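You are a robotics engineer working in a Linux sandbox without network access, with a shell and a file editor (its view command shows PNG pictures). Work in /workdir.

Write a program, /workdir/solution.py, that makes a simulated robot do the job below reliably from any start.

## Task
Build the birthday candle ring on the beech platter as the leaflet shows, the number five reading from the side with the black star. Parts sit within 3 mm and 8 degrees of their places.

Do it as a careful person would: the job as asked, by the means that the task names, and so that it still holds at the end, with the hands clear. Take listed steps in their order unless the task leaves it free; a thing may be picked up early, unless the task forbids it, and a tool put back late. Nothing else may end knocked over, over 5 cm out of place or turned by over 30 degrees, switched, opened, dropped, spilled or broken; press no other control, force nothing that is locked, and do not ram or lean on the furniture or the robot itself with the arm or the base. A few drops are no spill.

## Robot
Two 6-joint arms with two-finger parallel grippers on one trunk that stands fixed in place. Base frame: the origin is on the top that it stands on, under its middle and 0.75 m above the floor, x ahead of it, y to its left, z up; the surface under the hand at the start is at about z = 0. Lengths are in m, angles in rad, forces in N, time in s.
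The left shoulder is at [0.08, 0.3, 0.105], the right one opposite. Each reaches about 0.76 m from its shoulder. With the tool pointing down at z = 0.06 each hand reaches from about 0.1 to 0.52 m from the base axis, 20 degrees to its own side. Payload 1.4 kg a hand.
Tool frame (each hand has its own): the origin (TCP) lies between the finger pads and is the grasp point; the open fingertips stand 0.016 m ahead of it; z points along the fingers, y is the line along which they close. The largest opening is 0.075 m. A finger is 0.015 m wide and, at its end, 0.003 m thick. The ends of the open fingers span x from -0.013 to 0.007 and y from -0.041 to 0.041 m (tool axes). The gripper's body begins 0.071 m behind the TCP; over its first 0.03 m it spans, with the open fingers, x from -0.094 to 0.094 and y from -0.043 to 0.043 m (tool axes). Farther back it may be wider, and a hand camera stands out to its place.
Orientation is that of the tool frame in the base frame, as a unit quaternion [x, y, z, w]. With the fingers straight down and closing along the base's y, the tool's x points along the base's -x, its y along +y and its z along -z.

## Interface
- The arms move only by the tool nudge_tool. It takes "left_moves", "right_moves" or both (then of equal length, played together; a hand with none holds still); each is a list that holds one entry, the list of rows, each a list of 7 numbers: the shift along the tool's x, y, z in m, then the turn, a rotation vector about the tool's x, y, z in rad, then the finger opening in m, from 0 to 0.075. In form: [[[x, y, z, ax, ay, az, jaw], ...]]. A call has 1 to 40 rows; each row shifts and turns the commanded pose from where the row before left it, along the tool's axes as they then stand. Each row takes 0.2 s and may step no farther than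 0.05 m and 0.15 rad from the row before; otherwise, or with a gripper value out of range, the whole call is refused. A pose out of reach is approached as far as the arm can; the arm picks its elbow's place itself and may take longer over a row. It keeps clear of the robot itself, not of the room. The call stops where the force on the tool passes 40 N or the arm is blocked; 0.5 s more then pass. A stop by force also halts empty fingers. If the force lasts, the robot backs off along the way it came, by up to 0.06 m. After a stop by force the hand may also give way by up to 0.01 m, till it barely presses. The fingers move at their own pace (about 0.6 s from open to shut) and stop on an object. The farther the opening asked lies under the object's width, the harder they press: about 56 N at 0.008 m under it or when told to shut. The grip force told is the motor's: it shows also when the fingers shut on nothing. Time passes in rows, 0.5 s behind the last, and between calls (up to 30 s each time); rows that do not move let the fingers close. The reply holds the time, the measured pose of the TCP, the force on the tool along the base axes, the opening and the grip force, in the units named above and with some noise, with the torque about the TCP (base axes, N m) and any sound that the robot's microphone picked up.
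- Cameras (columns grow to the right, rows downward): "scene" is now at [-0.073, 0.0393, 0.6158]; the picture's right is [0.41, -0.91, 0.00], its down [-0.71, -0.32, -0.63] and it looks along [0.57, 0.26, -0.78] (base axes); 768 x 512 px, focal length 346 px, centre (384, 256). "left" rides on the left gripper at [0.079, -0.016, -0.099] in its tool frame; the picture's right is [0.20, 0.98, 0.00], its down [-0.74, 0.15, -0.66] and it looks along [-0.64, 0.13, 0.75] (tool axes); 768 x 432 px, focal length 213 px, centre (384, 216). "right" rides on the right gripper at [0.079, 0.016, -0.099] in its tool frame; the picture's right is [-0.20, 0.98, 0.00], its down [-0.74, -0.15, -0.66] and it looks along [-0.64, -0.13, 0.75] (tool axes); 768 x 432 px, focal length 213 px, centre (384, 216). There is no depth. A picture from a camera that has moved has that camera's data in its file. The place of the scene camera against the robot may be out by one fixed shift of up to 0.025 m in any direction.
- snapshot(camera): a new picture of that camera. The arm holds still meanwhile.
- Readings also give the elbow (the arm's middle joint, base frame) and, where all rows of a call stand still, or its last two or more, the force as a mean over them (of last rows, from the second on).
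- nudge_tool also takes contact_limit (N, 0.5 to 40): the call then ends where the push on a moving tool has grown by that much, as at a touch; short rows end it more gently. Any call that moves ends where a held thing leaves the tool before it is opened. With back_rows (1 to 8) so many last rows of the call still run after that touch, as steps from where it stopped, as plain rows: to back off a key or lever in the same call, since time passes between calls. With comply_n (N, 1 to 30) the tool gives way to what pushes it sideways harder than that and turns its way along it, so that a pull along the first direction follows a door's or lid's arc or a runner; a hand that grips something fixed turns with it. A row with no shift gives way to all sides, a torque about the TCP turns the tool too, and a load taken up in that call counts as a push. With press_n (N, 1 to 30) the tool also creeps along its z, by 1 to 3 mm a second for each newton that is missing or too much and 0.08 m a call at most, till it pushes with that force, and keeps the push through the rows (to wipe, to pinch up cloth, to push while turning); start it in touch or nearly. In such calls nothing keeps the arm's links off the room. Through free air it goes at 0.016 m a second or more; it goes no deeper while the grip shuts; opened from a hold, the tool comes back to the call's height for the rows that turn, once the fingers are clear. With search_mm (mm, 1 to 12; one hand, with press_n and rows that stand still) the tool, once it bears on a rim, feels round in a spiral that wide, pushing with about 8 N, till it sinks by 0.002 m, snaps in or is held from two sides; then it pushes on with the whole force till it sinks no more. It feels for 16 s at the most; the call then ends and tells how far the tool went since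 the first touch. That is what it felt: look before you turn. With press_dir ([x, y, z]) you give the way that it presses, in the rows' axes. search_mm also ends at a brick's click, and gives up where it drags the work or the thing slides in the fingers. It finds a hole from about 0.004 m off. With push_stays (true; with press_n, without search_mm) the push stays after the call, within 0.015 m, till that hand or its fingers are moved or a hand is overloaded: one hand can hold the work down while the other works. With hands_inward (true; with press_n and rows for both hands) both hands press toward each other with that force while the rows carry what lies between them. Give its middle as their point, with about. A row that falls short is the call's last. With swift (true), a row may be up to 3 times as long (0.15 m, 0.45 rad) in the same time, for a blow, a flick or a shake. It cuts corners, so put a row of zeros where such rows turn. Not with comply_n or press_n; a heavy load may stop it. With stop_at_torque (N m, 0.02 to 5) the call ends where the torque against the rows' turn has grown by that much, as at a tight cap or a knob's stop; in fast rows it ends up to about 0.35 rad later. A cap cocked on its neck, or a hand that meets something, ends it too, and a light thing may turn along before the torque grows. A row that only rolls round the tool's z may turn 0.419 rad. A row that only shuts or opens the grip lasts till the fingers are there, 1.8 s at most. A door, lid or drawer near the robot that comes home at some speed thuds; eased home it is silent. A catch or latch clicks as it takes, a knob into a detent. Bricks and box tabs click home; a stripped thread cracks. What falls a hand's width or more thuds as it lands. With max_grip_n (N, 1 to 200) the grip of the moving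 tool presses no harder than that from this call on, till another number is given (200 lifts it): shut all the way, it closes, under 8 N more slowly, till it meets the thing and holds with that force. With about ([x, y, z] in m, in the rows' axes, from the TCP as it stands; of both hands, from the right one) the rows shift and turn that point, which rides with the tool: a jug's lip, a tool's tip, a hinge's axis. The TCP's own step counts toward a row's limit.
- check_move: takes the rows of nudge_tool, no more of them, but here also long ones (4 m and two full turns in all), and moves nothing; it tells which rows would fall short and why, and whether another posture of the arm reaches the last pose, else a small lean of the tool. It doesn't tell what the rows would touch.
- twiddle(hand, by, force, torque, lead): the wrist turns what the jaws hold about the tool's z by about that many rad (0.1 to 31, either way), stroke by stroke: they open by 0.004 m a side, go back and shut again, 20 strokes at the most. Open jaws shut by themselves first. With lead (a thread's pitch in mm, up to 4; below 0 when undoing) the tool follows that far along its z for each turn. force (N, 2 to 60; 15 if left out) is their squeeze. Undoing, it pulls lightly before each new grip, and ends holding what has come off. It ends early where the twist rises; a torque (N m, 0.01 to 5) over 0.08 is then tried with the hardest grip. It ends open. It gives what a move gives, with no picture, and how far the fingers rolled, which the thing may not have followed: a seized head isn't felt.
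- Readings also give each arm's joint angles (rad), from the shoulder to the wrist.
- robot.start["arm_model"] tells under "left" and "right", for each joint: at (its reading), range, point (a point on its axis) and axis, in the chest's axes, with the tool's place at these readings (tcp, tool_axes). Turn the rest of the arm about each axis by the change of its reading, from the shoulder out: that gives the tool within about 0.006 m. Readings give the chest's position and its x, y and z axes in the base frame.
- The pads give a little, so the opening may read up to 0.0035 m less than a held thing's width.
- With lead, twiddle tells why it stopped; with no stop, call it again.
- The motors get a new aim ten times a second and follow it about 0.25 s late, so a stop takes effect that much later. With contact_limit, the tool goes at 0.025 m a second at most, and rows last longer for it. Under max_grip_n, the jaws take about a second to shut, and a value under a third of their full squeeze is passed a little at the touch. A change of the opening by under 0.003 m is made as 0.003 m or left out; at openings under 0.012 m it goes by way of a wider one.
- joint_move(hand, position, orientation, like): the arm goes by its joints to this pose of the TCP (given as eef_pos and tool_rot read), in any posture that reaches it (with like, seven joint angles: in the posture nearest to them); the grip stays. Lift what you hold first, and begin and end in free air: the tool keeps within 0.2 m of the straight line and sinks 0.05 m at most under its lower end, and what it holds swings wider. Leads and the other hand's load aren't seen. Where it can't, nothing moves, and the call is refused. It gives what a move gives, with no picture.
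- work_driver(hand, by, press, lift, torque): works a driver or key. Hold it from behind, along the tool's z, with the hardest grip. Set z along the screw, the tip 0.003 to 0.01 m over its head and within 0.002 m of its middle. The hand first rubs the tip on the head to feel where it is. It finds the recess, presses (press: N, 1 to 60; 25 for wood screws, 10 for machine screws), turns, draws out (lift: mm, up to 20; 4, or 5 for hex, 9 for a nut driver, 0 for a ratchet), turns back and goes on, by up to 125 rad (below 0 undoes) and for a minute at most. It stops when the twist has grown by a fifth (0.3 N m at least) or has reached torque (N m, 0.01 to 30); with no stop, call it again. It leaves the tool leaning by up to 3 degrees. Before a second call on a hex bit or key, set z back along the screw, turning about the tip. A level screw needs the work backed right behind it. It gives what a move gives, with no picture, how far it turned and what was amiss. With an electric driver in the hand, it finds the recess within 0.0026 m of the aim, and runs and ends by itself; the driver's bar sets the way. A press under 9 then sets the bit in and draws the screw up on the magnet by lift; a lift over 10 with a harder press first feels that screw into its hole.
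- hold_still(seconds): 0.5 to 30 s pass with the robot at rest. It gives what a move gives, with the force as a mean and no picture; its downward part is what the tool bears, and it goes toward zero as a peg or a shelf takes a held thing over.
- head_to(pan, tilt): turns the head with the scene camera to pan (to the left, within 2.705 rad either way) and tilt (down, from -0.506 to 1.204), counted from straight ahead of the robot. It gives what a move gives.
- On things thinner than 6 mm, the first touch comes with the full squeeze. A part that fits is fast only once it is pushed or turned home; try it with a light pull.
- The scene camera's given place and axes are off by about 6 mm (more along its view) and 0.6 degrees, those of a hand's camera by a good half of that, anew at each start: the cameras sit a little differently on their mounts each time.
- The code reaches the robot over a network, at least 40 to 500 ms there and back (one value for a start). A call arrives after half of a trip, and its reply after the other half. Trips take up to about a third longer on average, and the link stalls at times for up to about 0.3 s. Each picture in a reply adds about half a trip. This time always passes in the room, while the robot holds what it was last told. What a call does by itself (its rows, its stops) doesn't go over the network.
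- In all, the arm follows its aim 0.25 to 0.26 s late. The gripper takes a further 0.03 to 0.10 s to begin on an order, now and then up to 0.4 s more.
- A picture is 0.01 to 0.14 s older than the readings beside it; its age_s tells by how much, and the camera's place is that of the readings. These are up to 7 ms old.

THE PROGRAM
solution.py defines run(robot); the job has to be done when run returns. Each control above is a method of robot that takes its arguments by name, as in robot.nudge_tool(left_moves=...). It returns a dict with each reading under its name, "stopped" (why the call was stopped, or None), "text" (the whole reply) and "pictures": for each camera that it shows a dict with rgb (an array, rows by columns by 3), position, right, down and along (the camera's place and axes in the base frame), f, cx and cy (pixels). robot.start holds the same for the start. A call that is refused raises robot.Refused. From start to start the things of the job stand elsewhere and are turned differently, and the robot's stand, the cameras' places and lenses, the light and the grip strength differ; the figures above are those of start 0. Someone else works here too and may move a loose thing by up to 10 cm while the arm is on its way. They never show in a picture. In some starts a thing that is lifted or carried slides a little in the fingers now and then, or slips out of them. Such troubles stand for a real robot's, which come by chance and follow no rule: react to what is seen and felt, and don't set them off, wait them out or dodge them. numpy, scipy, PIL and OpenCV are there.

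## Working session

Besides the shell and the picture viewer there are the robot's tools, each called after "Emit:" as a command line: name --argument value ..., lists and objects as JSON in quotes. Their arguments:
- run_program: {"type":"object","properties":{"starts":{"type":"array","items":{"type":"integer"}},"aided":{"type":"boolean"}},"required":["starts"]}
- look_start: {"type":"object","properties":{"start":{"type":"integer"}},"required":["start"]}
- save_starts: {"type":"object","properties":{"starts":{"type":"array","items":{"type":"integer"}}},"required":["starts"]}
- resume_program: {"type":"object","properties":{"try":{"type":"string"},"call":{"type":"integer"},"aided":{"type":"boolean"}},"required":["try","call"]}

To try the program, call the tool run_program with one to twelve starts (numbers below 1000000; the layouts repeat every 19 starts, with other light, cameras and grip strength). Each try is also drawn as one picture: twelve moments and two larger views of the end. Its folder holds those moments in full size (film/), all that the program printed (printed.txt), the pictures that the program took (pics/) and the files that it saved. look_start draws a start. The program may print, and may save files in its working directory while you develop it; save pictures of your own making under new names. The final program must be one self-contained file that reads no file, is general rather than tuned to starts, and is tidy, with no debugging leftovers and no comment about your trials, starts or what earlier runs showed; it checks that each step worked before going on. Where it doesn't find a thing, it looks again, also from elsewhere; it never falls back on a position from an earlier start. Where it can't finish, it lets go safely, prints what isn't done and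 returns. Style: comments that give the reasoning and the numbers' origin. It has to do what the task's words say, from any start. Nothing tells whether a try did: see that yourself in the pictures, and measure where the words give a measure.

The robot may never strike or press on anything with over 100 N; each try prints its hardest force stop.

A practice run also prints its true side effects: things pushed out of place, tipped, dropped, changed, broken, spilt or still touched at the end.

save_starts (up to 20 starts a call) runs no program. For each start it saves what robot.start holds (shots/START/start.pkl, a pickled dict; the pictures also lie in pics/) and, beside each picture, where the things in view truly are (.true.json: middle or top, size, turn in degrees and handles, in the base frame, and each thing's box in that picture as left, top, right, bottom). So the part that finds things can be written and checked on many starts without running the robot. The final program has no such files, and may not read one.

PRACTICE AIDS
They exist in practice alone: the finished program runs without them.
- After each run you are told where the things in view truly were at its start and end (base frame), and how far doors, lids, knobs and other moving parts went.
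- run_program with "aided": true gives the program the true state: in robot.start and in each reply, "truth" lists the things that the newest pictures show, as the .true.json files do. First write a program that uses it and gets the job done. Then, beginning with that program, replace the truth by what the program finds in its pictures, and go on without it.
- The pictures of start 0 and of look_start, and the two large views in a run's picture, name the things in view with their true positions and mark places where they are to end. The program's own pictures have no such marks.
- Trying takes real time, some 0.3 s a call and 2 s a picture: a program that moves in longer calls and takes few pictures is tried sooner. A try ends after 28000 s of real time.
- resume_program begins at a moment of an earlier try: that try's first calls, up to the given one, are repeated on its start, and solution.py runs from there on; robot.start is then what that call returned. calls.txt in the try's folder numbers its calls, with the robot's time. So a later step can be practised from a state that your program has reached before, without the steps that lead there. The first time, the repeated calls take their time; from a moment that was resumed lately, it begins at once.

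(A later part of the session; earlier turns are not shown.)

```bash
cd /workdir; cat src/50_calibration.py src/60_arm.py
```

```text
# ======================================================================================
# Calibration. The motors' readings are off by a fixed angle in each joint and by a sag
# that grows with the joint's load, and each camera sits a little off on its mount. Every
# picture of the kit shows where the camera truly is, and a Kalman filter learns the rest.
# ======================================================================================

LINK_MASSES = [(1, 1.4, (0, 0, 0.13)), (2, 1.0, (0, 0, 0.13)), (3, 0.45, (0, 0, -0.05)), (4, 0.4, (0, 0, 0)),
               (5, 0.7, (0, 0, -0.07))]   # frame, kg, centre: rough, as the filter scales the sag anyway


BACKLASH = 0.003   # rad either way, in the swing joint: the only long lever that gravity doesn't hold to one side


def joint_loads(hand, q):
    """The torque (N m) of gravity about each joint."""
    frames, loads = arm_frames(hand, q), np.zeros(np.shape(q))
    for link, mass, centre in LINK_MASSES:
        point = frames[link][..., :3, :3] @ centre + frames[link][..., :3, 3]
        for joint in range(1, min(link, 4) + 1):
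            lever, axis = point - frames[joint][..., :3, 3], frames[joint][..., :3, 0 if joint == 4 else 1]
            loads[..., joint] += 9.81 * mass * (lever[..., 0] * axis[..., 1] - lever[..., 1] * axis[..., 0])
    return loads


class Calibration:
    """State: the arm's base in the kit's frame (x, y, z, yaw), six joint offsets, six sags (rad for
    each N m) and the step of the camera from its nominal mount."""

    def __init__(self, hand, base):
        sag = np.array([0, 0.05, 0.13, 0.5, 0.6, 0]) * DEG
        self.hand, self.state = hand, np.r_[base[:2, 3], 0, yaw_of(base), np.zeros(6), sag, np.zeros(6)]
        self.slack = 0.0   # where the swing joint stands within its backlash
        # Standard deviations after the data sheet: wrists off by some degrees, cameras by some mm.
        self.covariance = np.diag(np.r_[15 * MM, 15 * MM, 2 * MM, np.array([1, 0.7, 0.7, 0.7, 3, 3, 3]) * DEG,
                                        0.6 * sag + 1e-6, [3.5 * MM] * 3, [0.3 * DEG] * 3] ** 2)

    def base(self):
        return level(*self.state[:4])

    def mount(self):
        return nudged(MOUNT[self.hand], self.state[16:])

    def joint_errors(self, q):
        return self.state[4:10] + self.state[10:16] * joint_loads(self.hand, q) + (self.slack, 0, 0, 0, 0, 0)

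    def frames(self, q):
        """Where links and tool truly are, in the kit's frame, when the joints read q."""
        return [self.base() @ frame for frame in arm_frames(self.hand, q + self.joint_errors(q))]

    def joints(self, T):
        """The readings at which the tool truly is at T."""
        true = joints_for(self.hand, inv(self.base()) @ T)
        return true - self.joint_errors(true - self.state[4:10])

    def room(self, q):
        """The limits hold for the readings and for the true angles alike."""
        return np.minimum(joint_room(q), joint_room(q + self.joint_errors(q)) + 0.03)

    def camera(self, q):
        return self.frames(q)[-1] @ self.mount()

    def expect(self, model):
        """A pose that follows from the state, and its steps for each unit of the state."""
        now, state, columns = model(), self.state, []
        for change in np.eye(len(state)) * 1e-5:
            self.state = state + change
            columns.append(step_to(now, model()) / 1e-5)
        self.state = state
        return now, np.array(columns).T

    def learn(self, expected, rates, measured, noise):
        gain = self.covariance @ rates.T @ np.linalg.inv(rates @ self.covariance @ rates.T + noise)
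        self.state = self.state + gain @ step_to(expected, measured)
        self.covariance = self.covariance - gain @ rates @ self.covariance


# ======================================================================================
# Moving an arm
# ======================================================================================

class Trouble(Exception):
    """A step didn't go as planned; the part is looked for and tried again."""


FAR = 0.02              # more room than this is as good as any
TALLEST = 0.095         # a candle in its rack, with the wick
ROOM_ON_THE_WAY = 0.012  # the tool trails its command, which cuts corners by about this much
JOINT_SPARE = 0.05      # rad that plans keep from the limits, for corrections
STIFFNESS = 3 / MM       # newtons for each metre that the command lies below what the tool touches
TOUCH = 10              # N; lower contact limits are set off by the joints' friction
PARKED = {"left": np.array([1.6, -0.25, 1.5, 1.48, 0, 0]), "right": np.array([-1.6, -0.25, 1.5, 1.48, 0, 0])}


class Arm:
    """Every move is reckoned from the pose that was last read. The command differs from that by no more
    than friction holds back (1 to 2 mm), so errors don't add up, whatever a stop has done to the command."""

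    def __init__(self, cell, hand):
        self.cell, self.hand, self.calibration = cell, hand, Calibration(hand, np.eye(4))
        self.jaw, self.held, self.plan, self.grip = OPEN, None, None, None   # grip: the held part's pose in the tool's frame
        self.trim = np.zeros(6)   # what the last picture showed beyond the calibration; holds nearby only
        self.q, self.pictures, self.cast, self.squeezing = np.zeros(6), 0, np.zeros(2), False

    def read_joints(self, q):
        """The arm stays behind while the swing motor crosses its backlash."""
        self.calibration.slack = np.clip(self.calibration.slack - (q[0] - self.q[0]), -BACKLASH, BACKLASH)
        self.q = q

    def read(self, reply):
        self.read_joints(joints_for(self.hand, read_pose(reply, self.hand)))
        self.gap, self.force = reply[self.hand + "_finger_gap"], np.array(reply[self.hand + "_contact_force"])

    @property
    def other(self):
        return self.cell.arms[self is self.cell.arms[0]]

    @property
    def tool(self):
        return nudged(self.calibration.frames(self.q)[-1], self.trim)

    def joints(self, T):
        return self.calibration.joints(T)

    def balls(self, q, jaw, load=None):
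        """The links' balls and the hand's, with those of a load (given in the tool's frame), at joint angles q."""
        frames, hand = self.calibration.frames(q), hand_balls(self.hand, jaw)
        links = [moved_balls(frame, balls) for frame, balls in zip(frames, LINK_BALLS)]
        return links, moved_balls(frames[-1], hand if load is None else np.r_[load, hand])

    def load(self):
        if self.held:
            points = apply(self.grip, self.held.kind.skin[::12])
            return np.c_[points, np.full(len(points), 1 * MM)]

    def clearance(self, q, jaw, bodies, load=None, other=None):
        """The room that is left at each row of joint angles; other: the other arm's joint angles."""
        links, hand = self.balls(q, jaw, load)
        moving = np.concatenate([links[2], links[3], hand], 1)
        coarse = np.concatenate([hand[:, :-len(PALM_BALLS) - 1:10], hand[:, -len(PALM_BALLS) - 1:]], 1)
        others, other_hand = self.other.balls(self.other.q if other is None else other, self.other.jaw)
        others = np.vstack([*others, other_hand[::10], other_hand[-len(PALM_BALLS) - 1:]])
        return np.min([self.cell.clearance(moving, bodies),
                       pair_clearance(coarse, np.concatenate(links[:2], 1)) + 0.005,
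                       pair_clearance(np.concatenate([*links[1:], coarse], 1), others) - 0.01], axis=0)

    def send(self, poses, **options):
        """Runs through poses as the robot reads them, from where the tool is. Returns why it stopped, if it did."""
        rows = rows_along([tool_pose(self.hand, self.q), *poses], 0 if self.squeezing else self.jaw)
        for k in range(0, len(rows), 40):
            reply = self.cell.call("nudge_tool", **{self.hand + "_moves": [rows[k:k + 40]]}, **options)
            if self.held and self.gap < self.jaw - 5 * MM:   # the pads give by up to 3.5 mm
                part, self.held = self.held, None
                self.cell.lose(part)
                raise Trouble(f"the {part.kind.name} has slipped out")
            if reply["stopped"]:
                return reply["stopped"]

    def stay(self, rows, **options):
        return self.send([tool_pose(self.hand, self.q)] * rows, **options)

    def shut(self, force):
        self.squeezing = True
        self.stay(3, max_grip_n=force)

    def open(self, opening):
        self.held, self.squeezing, self.jaw = None, False, min(opening, OPEN)
        self.stay(2)

    def press(self, force, rows, **options):
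        """Goes straight down, by 3 mm a row or more, until the tool bears on something with this force."""
        below = tool_pose(self.hand, self.joints(nudged(shifted(self.tool, -0.01 * UP), -self.trim)))
        way = unit((inv(tool_pose(self.hand, self.q)) @ below)[:3, 3])
        self.stay(rows, press_n=force, press_dir=[float(v) for v in way], **options)

    def ease(self, force):
        """Takes back a push of this force."""
        self.slide(shifted(self.tool, force / STIFFNESS * UP))

    def slide(self, T, pace=0.012, **options):
        """Straight to the true pose T, at `pace` metres a row."""
        goal = self.joints(nudged(T, -self.trim))
        if joint_room(goal) < 0.005:
            raise Trouble("out of reach")
        swing = goal[0] - self.q[0]
        if abs(swing) > 0.0005:   # less is 0.2 mm at the tool, and not worth crossing the backlash for
            goal[0] += self.calibration.slack + BACKLASH * np.sign(swing)
        return self.send(straight(tool_pose(self.hand, self.q), tool_pose(self.hand, goal), pace, 0.08)[1:], **options)

    def feel(self, T):
        """Straight to T, but no farther than a touch. A stop that friction caused lets the next call go on."""
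        for _ in range(4):
            before = self.tool
            if not self.slide(T, 0.005, contact_limit=TOUCH):
                return
            if size(step_to(before, self.tool)[:3]) < 1.5 * MM:
                break
        if size(step_to(self.tool, T)[:3]) > 2 * MM:
            raise Trouble("the hand met something")

    def miss(self, T, points):
        """How far the points (in the tool's frame) are from where they would be with the tool at T; height counts less."""
        return size((apply(T, points) - apply(self.tool, points)) * (1, 1, 0.3)).max()

    def settle(self, T, within, points=np.zeros((1, 3))):
        """Brings the tool to T. The joints stick and slip, so full corrections of under 1.5 mm would hunt about the goal."""
        for _ in range(8):
            miss, step = self.miss(T, points), step_to(self.tool, T)
            if miss < within and size(step[3:]) < 0.8 * DEG:
                return
            if self.slide(nudged(self.tool, step * (1 if miss > 1.5 * MM else 0.7))):
                raise Trouble("the hand met something")

    def raised(self, q, lift):
        """Joint angles with the tool higher up; where the wrist can't keep it as steep, it tips outward."""
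        up = joints_for(self.hand, shifted(tool_pose(self.hand, q), lift * UP))
        return np.clip(up, JOINT_MIN + JOINT_SPARE, JOINT_MAX - JOINT_SPARE) if lift else q

    def path(self, stops, pace):
        """Joint angles on straight lines between the stops, close enough for rows of nudge_tool."""
        legs = []
        for a, b in zip(stops, stops[1:]):
            poses = tool_pose(self.hand, np.linspace(a, b, 9))
            steps = np.array([step_to(A, B) for A, B in zip(poses, poses[1:])])
            count = 8 * max(size(steps[:, :3]).max() / pace, size(steps[:, 3:]).max() / (4 * pace))
            legs.append(np.linspace(a, b, int(count) + 2)[1:])
        return np.vstack(legs)

    def route(self, goal):
        """Stops on a free way to the goal: the lowest arc that is clear, else a detour by a random posture."""
        bodies, load, rng = self.cell.obstacles(), self.load(), np.random.default_rng(0)
        ends = self.clearance(np.array([self.q, goal]), self.jaw, bodies, load) - 1 * MM
        heights = (0, 0.025, 0.05, 0.08, 0.12)
        lifts = sorted(((a, b) for a in heights for b in heights),   # tight ends are best left and reached steeply
                       key=lambda pair: sum(pair) + 0.06 * np.sum((ends < ROOM_ON_THE_WAY) & (np.array(pair) == 0)))
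        tips = self.calibration.frames(np.array([self.q, goal]))[-1][:, :3, 3]
        if not self.held and size((tips[0] - tips[1])[:2]) > 0.04:   # things may have been moved: over them all is safest
            lifts.insert(0, np.maximum(TALLEST + 0.03 - tips[:, 2], 0))
        for k in range(len(lifts) + 120):
            a, b = lifts[k] if k < len(lifts) else rng.uniform(0, 0.1, 2)
            vias = [self.raised(self.q, a), self.raised(goal, b)]
            if k >= len(lifts):
                middle = (self.q + goal + PARKED[self.hand] * (0, 2, 2, 2, 0, 0)) / (2, 4, 4, 4, 4, 2)
                vias.insert(1, np.clip(middle + rng.normal(0, 0.3, 6), JOINT_MIN + 0.1, JOINT_MAX - 0.1))
            stops = [self.q, *vias, goal]
            path = self.path(stops, 0.012)
            tips = tool_pose(self.hand, path)[:, :3, 3]
            # Next to the ends there may be little room, but it has to grow on the way.
            needed = np.minimum(ends[0] + 0.12 * size(tips - tips[0]), ends[1] + 0.12 * size(tips - tips[-1]))
            if joint_room(np.array(vias)).min() > 0 and \
                    (self.clearance(path, self.jaw, bodies, load) >= np.minimum(needed, ROOM_ON_THE_WAY)).all():
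                return stops
        raise Trouble("no free way")

    def travel(self, goal):
        if np.abs(goal - self.q).max() < 0.02:
            return
        stops = self.route(goal)
        self.trim = np.zeros(6)
        stopped = self.send(tool_pose(self.hand, self.path(stops, 0.024)))
        miss = step_to(tool_pose(self.hand, self.q), tool_pose(self.hand, goal))
        if stopped or size(miss[:3]) > 0.015 or size(miss[3:]) > 5 * DEG:
            raise Trouble(f"the {self.hand} arm didn't get there ({stopped})")

    def rise(self):
        """Takes the fingertips, or what they hold, straight up to above all loose parts."""
        lift = min(TALLEST + 0.012 - self.balls(self.q, self.jaw, self.load())[1][:, 2].min(), 0.1)
        if lift > 0.005:
            self.send(tool_pose(self.hand, self.path([self.q, self.raised(self.q, 0.02), self.raised(self.q, max(lift, 0.02))], 0.01)))
```

```bash
cd /workdir; cat src/65_cell.py src/70_planning.py
```

```text
# ======================================================================================
# The workplace: what is known of it, and looking at it
# ======================================================================================

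# Beside the board stand a chair (left) and a bowl (right); the hand stays above both.
SURROUNDINGS = Body(Shape([Prism(box(-330, 500, 425, 800), 0, 140), Prism(box(-150, 400, -800, -385), 0, 70)],
                          spacing=0.05), np.eye(4))
UNSEEN_LEAFLET = Body(LEAFLET, level(0.17, -0.05))   # until it is found, it counts as a wall behind the board
ARM_NOISE = np.linalg.inv(trust_of(0.8, 0.3))   # what the calibration leaves unexplained from pose to pose
# Where parts may lie: on and around the board.
GROUND = np.mgrid[-0.28:0.2:0.04, -0.38:0.4:0.04, 0.02:0.03].reshape(3, -1).T


def board_in(view):
    """The board's pose, but for a half turn: the wood-coloured rectangle in a top view made from the picture."""
    cell, corner = 0.005, np.array([-0.2, -0.8])
    ground = np.concatenate([np.stack(np.mgrid[:200, :380], -1) * cell + corner, np.full((200, 380, 1), BOARD_TOP * MM)], -1)
    red, green, blue = np.moveaxis(np.log(view.sample(view.rgb, view.project(ground)) + 4.0), -1, 0)
    seen = view.shows(ground.reshape(-1, 3)).reshape(red.shape)
    warm, yellow = (c - np.median(c[seen]) for c in (red - green, green - blue))   # most of the room is grey
    wood = (warm > 0.05) & (warm < 0.4) & (yellow > 0.2) & (yellow < 0.9)
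    votes, best = (np.where(wood, 1.0, -0.5) * seen).astype(np.float32), None
    offsets = np.stack(np.mgrid[-80:81, -80:81], -1) * cell
    half, middle = (BOARD.shape.high - BOARD.shape.low)[:2] / 2, BOARD.shape.middle * (1, 1, 0)
    for yaw in np.arange(-90, 90, 2) * DEG:
        outside = (np.abs(offsets @ turn(2, yaw)[:2, :2]) - half).max(-1)
        scores = cv2.filter2D(votes, -1, np.where(outside < 0, 1.0, -1.0 * (outside < 0.03)), borderType=cv2.BORDER_CONSTANT)
        if best is None or scores.max() > best[0]:
            best = scores.max(), corner + cell * np.array(np.unravel_index(scores.argmax(), scores.shape)), yaw
    return [level(*best[1], 0, best[2] + half_turn) @ pose(-middle) for half_turn in (0, np.pi)]


class Cell:
    def __init__(self, robot):
        self.robot, self.base = robot, np.eye(4)   # base: the robot's place as the head's camera tells it
        self.arms = [Arm(self, hand) for hand in HANDS]
        self.platter = Body(PLATTER, np.eye(4))
        self.places, self.parts, self.lost = leaflet_steps(self.platter), [], []
        self.floor = TALLEST   # while parts are being looked for, the hands stay above them all
        self.leaflet, self.working = UNSEEN_LEAFLET, None
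        self.rng = np.random.default_rng(0)
        for arm in self.arms:
            arm.read(robot.start)

    def handicap(self, arm):
        """Changing arms takes time, and more so the first time."""
        return 0 if arm is self.working else 0.5 if arm.pictures else 1.5

    def call(self, control, **arguments):
        reply = getattr(self.robot, control)(**arguments)
        for arm in self.arms:
            arm.read(reply)
            if arm.held:
                arm.held.pose = arm.tool @ arm.grip
        return reply

    def bodies(self):
        return [BOARD, self.platter, *self.parts]

    def obstacles(self, *without):
        held = [arm.held for arm in self.arms]
        fixed = [BOARD, self.platter, SURROUNDINGS, self.leaflet, Body(POLE, self.base)]
        return [body for body in fixed + self.parts if body not in without and body not in held]

    def clearance(self, balls, bodies):
        """The room left by each of a stack of sets of balls."""
        centres, radii = balls[..., :3].reshape(-1, 3), balls[..., 3].ravel()
        room = np.minimum(centres[:, 2] - radii - self.floor, FAR)
        for body in bodies:
            corners = apply(body.pose, np.array(np.meshgrid(*zip(body.shape.low, body.shape.high))).reshape(3, -1).T)
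            near = np.flatnonzero(centres[:, 2] - radii < corners[:, 2].max() + FAR)
            for axis in (1, 0):
                beyond = np.abs(centres[near, axis] - corners[:, axis].mean()) - np.ptp(corners[:, axis]) / 2
                near = near[beyond < radii[near] + FAR]
            if len(near):
                room[near] = np.minimum(room[near], body.distance(centres[near], radii[near].max() + FAR) - radii[near])
        return room.reshape(balls.shape[:-1]).min(-1)

    def robot_balls(self, looking=None):
        """What hides things from the head's camera, or from that of the arm `looking`."""
        balls = []
        for arm in self.arms:
            links, hand = arm.balls(arm.q, arm.gap)
            balls += links[:3] if arm is looking else [*links, hand[::6] + (0, 0, 0, 0.004), hand[-len(PALM_BALLS) - 1:]]
        return np.vstack(balls)

    def find_kit(self):
        """Folds both arms away from the table, then finds the board with the head's camera, turning the head if need be."""
        for arm in self.arms:
            folded = PARKED[arm.hand] * (0, 1, 1, 1, 1, 1)
            arm.send(tool_pose(arm.hand, arm.path([arm.q, folded, PARKED[arm.hand]], 0.024)))
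        for pan in (None, 0.0, 0.8, -0.8):
            if pan is not None:
                self.call("head_to", pan=pan, tilt=1.0)
            picture = self.robot.snapshot(camera="scene")["pictures"]["scene"]
            camera, balls, found = camera_of(picture), self.robot_balls(), []
            for board in board_in(View(picture, camera, balls)):
                view = View(picture, inv(board) @ camera, moved_balls(inv(board), balls))
                found.append((locate_camera(view, [BOARD, self.platter], np.linalg.inv(trust_of(12, 1)), 0.6), view))
            fit, view = max(found, key=lambda pair: pair[0].support)
            if fit.support > 0.53 and fit.count > 300:
                self.base = view.camera @ inv(camera)
                for arm in self.arms:
                    arm.calibration = Calibration(arm.hand, self.base)
                self.working = min(self.arms, key=lambda arm: size(apply(self.base, ARM_BASE[arm.hand])))
                return
        raise Trouble("the board with the platter isn't to be seen")

    def look_from_head(self):
        picture = self.robot.snapshot(camera="scene")["pictures"]["scene"]
        view = View(picture, self.base @ camera_of(picture), self.robot_balls())
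        view.located = locate_camera(view, self.bodies(), np.linalg.inv(trust_of(12, 0.8)), 0.6).support > 0.45
        view.colours = Colours(view, self.bodies(), np.zeros(2))
        return view

    def look(self, arm):
        """A picture from the arm's camera, with that camera located. It trims the arm's pose and calibration,
        and parts that it shows to be gone are struck off."""
        picture = self.robot.snapshot(camera=arm.hand)["pictures"][arm.hand]
        calibration = arm.calibration
        arm.read_joints(joints_for(arm.hand, camera_of(picture) @ inv(MOUNT[arm.hand])))
        expected, rates = calibration.expect(lambda: calibration.camera(arm.q))
        view = View(picture, expected, self.robot_balls(arm), calibration.mount(), arm.gap)
        known, covariance = arm.pictures > 2, rates @ calibration.covariance @ rates.T + 4 * ARM_NOISE
        fit = locate_camera(view, self.bodies(), covariance, 0.45 if known else 0.65, arm.held)
        view.located = fit.support > 0.4 and fit.count > 300
        if view.located:
            calibration.learn(expected, rates, fit.pose, ARM_NOISE + 9 * np.linalg.inv(fit.information + np.eye(6)))
            arm.pictures += 1
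            if known:
                arm.trim = step_to(calibration.frames(arm.q)[-1], view.camera @ inv(calibration.mount()))
        else:
            view.camera = arm.tool @ calibration.mount()
        if arm.held:
            arm.held.pose = arm.tool @ arm.grip
        view.mount, view.colours = calibration.mount(), Colours(view, self.bodies(), arm.cast)
        arm.cast = view.colours.cast
        for part in [part for part in self.parts if view.located and part is not arm.held]:
            sight, paint = presence(part, view, self.bodies())
            if sight > 0.5 and paint < 0.15 and fit_part(part, [view], self.bodies(), SEATED, FINE).support < 0.25:
                self.lose(part)
        return view

    def riders(self, body):
        """The body and all that has been put on it."""
        above = [place.part for place in self.places if place.part and place.on.part is body]
        return [body] + [rider for part in above for rider in self.riders(part)]

    def track(self, body, views, trust, reaches):
        """Fits the platter, a quarter or a cup, with what stands on it, and moves them all if the fit is good."""
        group = self.riders(body)
        sights = [(view, *view.edges_of(member, self.bodies())) for view in views for member in group]
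        fit = Fit(sights, body.pose, body.pose, trust, reaches)
        if fit.support > 0.3:
            move = level(*fit.pose[:2, 3], body.pose[2, 3], yaw_of(fit.pose)) @ inv(body.pose)
            for member in group:
                member.pose = move @ member.pose
        return fit

    def lose(self, part):
        """Strikes off a part whose pose is no longer known, and what stood on it."""
        if part in self.parts:
            self.parts.remove(part)
            self.lost.append(part)
        for rider in self.riders(part)[1:]:
            self.lose(rider)
        if part.place:
            part.place.part = part.place = None

    def learn_mount(self, arm, views):
        """The fingers' outlines show how the camera sits on the hand."""
        nominal, calibration = MOUNT[arm.hand], arm.calibration
        sights = [(View({"rgb": v.rgb, "f": v.f, "cx": v.centre[0] + 0.5, "cy": v.centre[1] + 0.5}, nominal),
                   *finger_edges(nominal, v.gap)) for v in views]
        fit = Fit(sights, nominal, nominal, trust_of(3, 0.3) * len(views), (6, 5, 4, 3) + FINE)
        if fit.support > 0.4:
            expected, rates = calibration.expect(calibration.mount)
            noise = np.linalg.inv(fit.information / len(views) + np.eye(6)) + np.linalg.inv(trust_of(0.2, 0.03))
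            calibration.learn(expected, rates, nominal @ inv(fit.pose) @ nominal, noise)

    def look_at(self, arm, points, weights):
        """Takes the arm to where its camera sees the most of the weighted points, from near by and with
        enough of the kit in the picture to locate it, and looks."""
        q = self.rng.uniform((-2, -0.9, 0.9, 0.5, -0.7, -1.9), (2, 1.0, 2.6, 1.48, 0.7, 1.9), (6000, 6))
        tools = arm.calibration.frames(q)[-1]
        usable = (tools[:, 2, 3] > 0.1) & (tools[:, 2, 3] < 0.22) & (tilt_of(tools) > 130 * DEG)
        q, cameras = q[usable], inv(tools[usable] @ MOUNT[arm.hand])

        def sharpness(points):
            """1 for a point that is seen from 0.25 m or less, falling off beyond; 0 behind the hand or outside."""
            x, y, z = np.moveaxis(apply(cameras, points), -1, 0)
            seen = (np.abs(x) < 1.5 * z) & (np.abs(y) < 0.9 * z) & ((y < -0.25 * z) | (np.abs(x) > 0.85 * z))
            return seen * np.minimum(0.25 / size(np.stack([x, y, z], -1)), 1) ** 2

        merit = sharpness(points) @ weights * np.minimum(sharpness(np.r_[BOARD.shape.points, PLATTER.points][::60]).mean(1) / 0.3, 1) ** 2
        q = q[np.argsort(-merit * (1 - 0.05 * np.abs(q - arm.q).max(1)))[:150]]
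        for goal in q[arm.clearance(q, arm.jaw, self.obstacles(), arm.load()) > 0.015][:3]:
            try:
                arm.travel(goal)
                return self.look(arm)
            except Trouble:
                continue
        raise Trouble("no place to look from")

    def look_round(self, arm, weights, count):
        """Located views of the ground; its weights fall where it has been seen well."""
        views = []
        for _ in range(count + 3):
            view = self.look_at(arm, GROUND, weights)
            weights *= 1 - 0.8 * view.shows(GROUND) * sharpness(view, GROUND)
            views += [view] * view.located
            if len(views) == count:
                break
        return views

    def turn_to(self, arm, weights=None):
        """Parks the other arm. If this one hasn't worked yet, it is calibrated by looking round; returns those views."""
        if arm is not self.working:
            self.working.travel(PARKED[self.working.hand])
            self.working = arm
        if arm.pictures > 3:
            return []
        arm.jaw = OPEN
        views = self.look_round(arm, np.ones(len(GROUND)) if weights is None else weights, 5)
        if len(views) < 4:
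            raise Trouble(f"the {arm.hand} camera can't make out the board")
        self.learn_mount(arm, views)
        return views

    def missing(self):
        kinds = [place.kind for place in self.places]
        for part in self.parts:
            kinds.remove(part.kind)
        return kinds

    def search(self):
        """Looks round, first where parts were last seen and then wherever little has been seen, until all are found."""
        self.working.rise()
        self.floor, votes = TALLEST, Votes({kind.paint for kind in self.missing()})
        weights = 0.1 + np.max([size(GROUND - part.middle) < 0.13 for part in self.lost] + [0 * GROUND[:, 0]], 0)
        try:
            for attempt in range(5):
                arm = self.working
                if attempt:
                    arm = max(self.arms, key=lambda arm: weights @ np.exp(-size(GROUND - apply(self.base, ARM_BASE[arm.hand])) / 0.2))
                views = self.turn_to(arm, weights) + self.look_round(arm, weights, 3) + [self.look_from_head()]
                for view in views:
                    if view.located:
                        votes.add(view)
                if self.leaflet is UNSEEN_LEAFLET:
                    self.leaflet = find_leaflet(votes.views) or UNSEEN_LEAFLET
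                for kind in dict.fromkeys(self.missing()):
                    if kind.paint in votes.sums:
                        self.find(kind, votes)
                if not any(kind.paint in votes.sums for kind in self.missing()):
                    break
        finally:
            self.floor, self.lost = 0, []

    def find(self, kind, votes):
        places = [place for place in self.places if place.kind is kind and place.is_open]
        seats = [place.pose for place in places if self.lost] + kind.seats * (kind.turns > 2)
        for part in votes.find(kind, self.missing().count(kind), self.bodies(), seats):
            self.parts.append(part)
            for place in places:
                if place.takes(part.pose):
                    place.part, part.place = part, place


# ======================================================================================
# Choosing a grasp: one hold on the part has to suit both where it lies and where it goes.
# Costs are in rough units of risk; 1 is about that of working with the hand tipped by 45 degrees.
# ======================================================================================

# Where on the pads the part is taken (tool x and z, mm) and what that costs: deeper holds better.
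PAD_SPOTS = ((-3, 3, 0), (-2, 8.5, 0.15), (0, 11.5, 0.4), (1, 13.5, 1.0))
PLAY = 11 * MM        # the fingers open this much wider than the part, some five times the aim's error
REGRASP_COST = 3.0


class Holds:
    """All holds on a kind of part, as poses of the tool in the part's frame."""

    def __init__(self, kind):
        rows = [(pose(np.array(point) * MM, frame @ turn(2, side) @ turn(1, angle) @ FINGERS_DOWN) @ pose((-x * MM, 0, -z * MM)),
                 (x * MM, 0, z * MM), width * MM, cost + spot_cost)
                for point, frame, width, cost in kind.grips for side in ((0, np.pi) if kind.turns == 1 else (0,))
                for angle in np.arange(-180, 180, 7.5) * DEG for x, z, spot_cost in PAD_SPOTS]
        self.kind = kind
        self.tools, self.spots, self.widths, self.costs = (np.array(column) for column in zip(*rows))


def way_out(tools, kind, T):
    """The shift that takes the open fingers off a part at T: up, but in the plane of the pads."""
    across = tools[..., :3, 1]
    way = unit(UP - across * across[..., 2:])
    tips = apply(tools, np.array([(FINGER_FRONT, 0, 15.9), (-4.7, 0, 15.9)]) * MM)[..., 2].min(-1)
    return way * np.maximum(apply(T, kind.skin)[:, 2].max() + 8 * MM - tips, 25 * MM)[..., None]


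def tool_costs(arm, tools, jaw, kind, T, bodies, slack=0.0):
    """The cost of working on the part at T with the tool at each of the poses; inf where it can't be done.
    slack: the share of the safety margins that may be used up."""
    tilts = np.pi - tilt_of(tools)
    costs = np.where(tilts < (70 + 10 * slack) * DEG, (tilts / (45 * DEG)) ** 2, np.inf)
    k = np.flatnonzero(costs < np.inf)
    out = way_out(tools[k], kind, T)
    q = np.array([arm.joints(shifted(tools[k], share * out)) for share in (0, 0.5, 1)])
    room = arm.calibration.room(q).min(0)
    # Joints that are nearly in line or near a limit follow small corrections badly.
    costs[k] += np.where(room > JOINT_SPARE * (1 - slack), np.maximum(1 - room / 0.25, 0) ** 2 + 0.3 * q[0, :, 4] ** 2, np.inf)
    q, k = q[:, costs[k] < np.inf], k[costs[k] < np.inf]
    for stage in range(3):
        if len(k):
            gap = arm.clearance(q[stage], jaw, bodies + [Body(kind.shape, T)] * (stage == 0), other=PARKED[arm.other.hand])
            free = gap > -2 * MM * slack
            costs[k] += np.where(free, np.maximum(1 - gap / (4 * MM), 0) ** 2 * (1.5 if stage == 0 else 0.5), np.inf)
            q, k = q[:, free], k[free]
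    return costs


def hold_costs(arm, holds, T, bodies, wanted):
    """For each wanted hold, the least cost over the part's symmetries, and the part's pose that has it."""
    poses = T @ holds.kind.spins
    costs = np.full((len(holds.tools), len(poses)), np.inf)
    for width in np.unique(holds.widths[wanted]):
        k = wanted & (holds.widths == width)
        tools = (poses @ holds.tools[k, None]).reshape(-1, 4, 4)
        costs[k] = tool_costs(arm, tools, width + PLAY, holds.kind, T, bodies).reshape(-1, len(poses))
    return costs.min(1), poses[costs.argmin(1)]


class Plan:
    """With this arm and hold, the part is taken at the pose `start` and put down in the place."""

    def __init__(self, cost, part, arm, holds, k, start, place):
        self.cost, self.part, self.arm, self.start, self.place = cost, part, arm, start, place
        self.hold, self.spot, self.width = holds.tools[k], holds.spots[k], holds.widths[k]


def resting_place(kind, T):
    """The pose T as a place; it is as deep as the rack's hole, if it lies in one."""
    racked = any(size((T - seat)[:3, 3]) < 3 * MM for seat in kind.seats)
    depth = height_map(T[None, :3, 3] + (0.009, 0, 0), [BOARD], 0)[0] / MM - BOARD_TOP if racked else 0
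    return Place("rack" if racked else "top", kind, T, depth)


def resting_places(cell, part, bodies):
    """Where a part may be put down to be taken anew, with what that costs: its rack, or free stretches of the top."""
    kind, places = part.kind, []
    yaws = np.arange(0, 360 / kind.turns, 45) * DEG
    for seat in kind.seats:
        if is_free(kind, seat[None], bodies)[0] and len(places) < 4:
            places += [(0.5, resting_place(kind, seat @ level(yaw=yaw))) for yaw in ((0, np.pi) if kind is FIVE else yaws)]
    spots = np.mgrid[-0.24:0.12:0.01, -0.32:0.33:0.01, 0:1].reshape(3, -1).T
    ring = np.insert(circle(1)[::3], 2, 0, axis=1) * (size((kind.shape.high - kind.shape.low)[:2]) / 2 + 0.008)
    heights = height_map((spots[:, None] + np.r_[ring, ring / 2]).reshape(-1, 3), [BOARD], 0).reshape(len(spots), -1)
    spots[:, 2] = heights[:, 0]
    spots = spots[(np.ptp(heights, axis=1) == 0) & (heights[:, 0] <= BOARD_TOP * MM)]
    room = np.min([body.distance(spots + 0.012 * UP, 0.15) for body in bodies if body is not BOARD], 0) - size(ring[0])
    for arm in cell.arms * 2 * (kind is not CANDLE):   # a candle would topple or roll
        reach = size((spots - apply(cell.base, ARM_BASE[arm.hand]))[:, :2])
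        merit = np.where(room > 0.005, np.minimum(room, 0.04) - 0.25 * np.abs(reach - 0.33), -np.inf)
        if len(spots) and merit.max() > -0.05:
            spot = spots[merit.argmax()]
            room = np.minimum(room, size(spots - spot) - 0.08)
            for k, rest in enumerate(kind.rests[:2] if kind is CUP else kind.rests):
                places += [(0 if kind in QUARTERS else 1 + (k > 0), resting_place(kind, level(*spot, yaw) @ rest))
                           for yaw in (np.arange(0, 360, 45) * DEG if k else yaws)]
    return places


def plan_move(cell, part, place, bodies, detours=True):
    """The first move of the cheapest way that brings the part to the place (None: to any resting
    place), if need be by way of one or two resting places. None if there is no way."""
    holds, arms = Holds(part.kind), cell.arms
    base = np.array([holds.costs + cell.handicap(arm) for arm in arms])

    def costs_at(T, wanted):
        return [np.array(column) for column in zip(*(hold_costs(arm, holds, T, bodies, k) for arm, k in zip(arms, wanted)))]

    def plan(costs, target):
        a, k = np.unravel_index(costs.argmin(), costs.shape)
        return Plan(costs[a, k], part, arms[a], holds, k, starts[a, k], target)

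    taking, starts = costs_at(part.pose, base < np.inf)
    if taking.min() == np.inf:
        return None
    plans = [plan(base + taking + costs_at(place.pose, taking < np.inf)[0], place)] if place else []
    if not place or detours and plans[0].cost > base.min() + 2 * REGRASP_COST:
        everywhere = base < np.inf
        ending = costs_at(place.pose, everywhere)[0] if place else None
        rests = [(cost + REGRASP_COST, rest) for cost, rest in resting_places(cell, part, bodies)
                 if size(step_to(rest.pose, part.pose) * (1, 1, 1, 0.05, 0.05, 0.05)) > 0.02]
        for wanted in ((taking < np.inf) | (ending < np.inf), everywhere) if place else (taking < np.inf,):
            there = [costs_at(rest.pose, wanted)[0] for _, rest in rests]
            onward = [cost + ((base + costs + ending).min() if place else 0) for (cost, _), costs in zip(rests, there)]
            if wanted is everywhere:
                onward = [cost + min((base + costs + other).min() + more for other, more in zip(there, onward))
                          for (cost, _), costs in zip(rests, there)]
            plans += [plan(base + taking + costs + more, rest) for costs, more, (_, rest) in zip(there, onward, rests)]
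            if any(plan.cost < np.inf for plan in plans):
                break
    return min((plan for plan in plans if plan.cost < np.inf), key=lambda plan: plan.cost, default=None)
```

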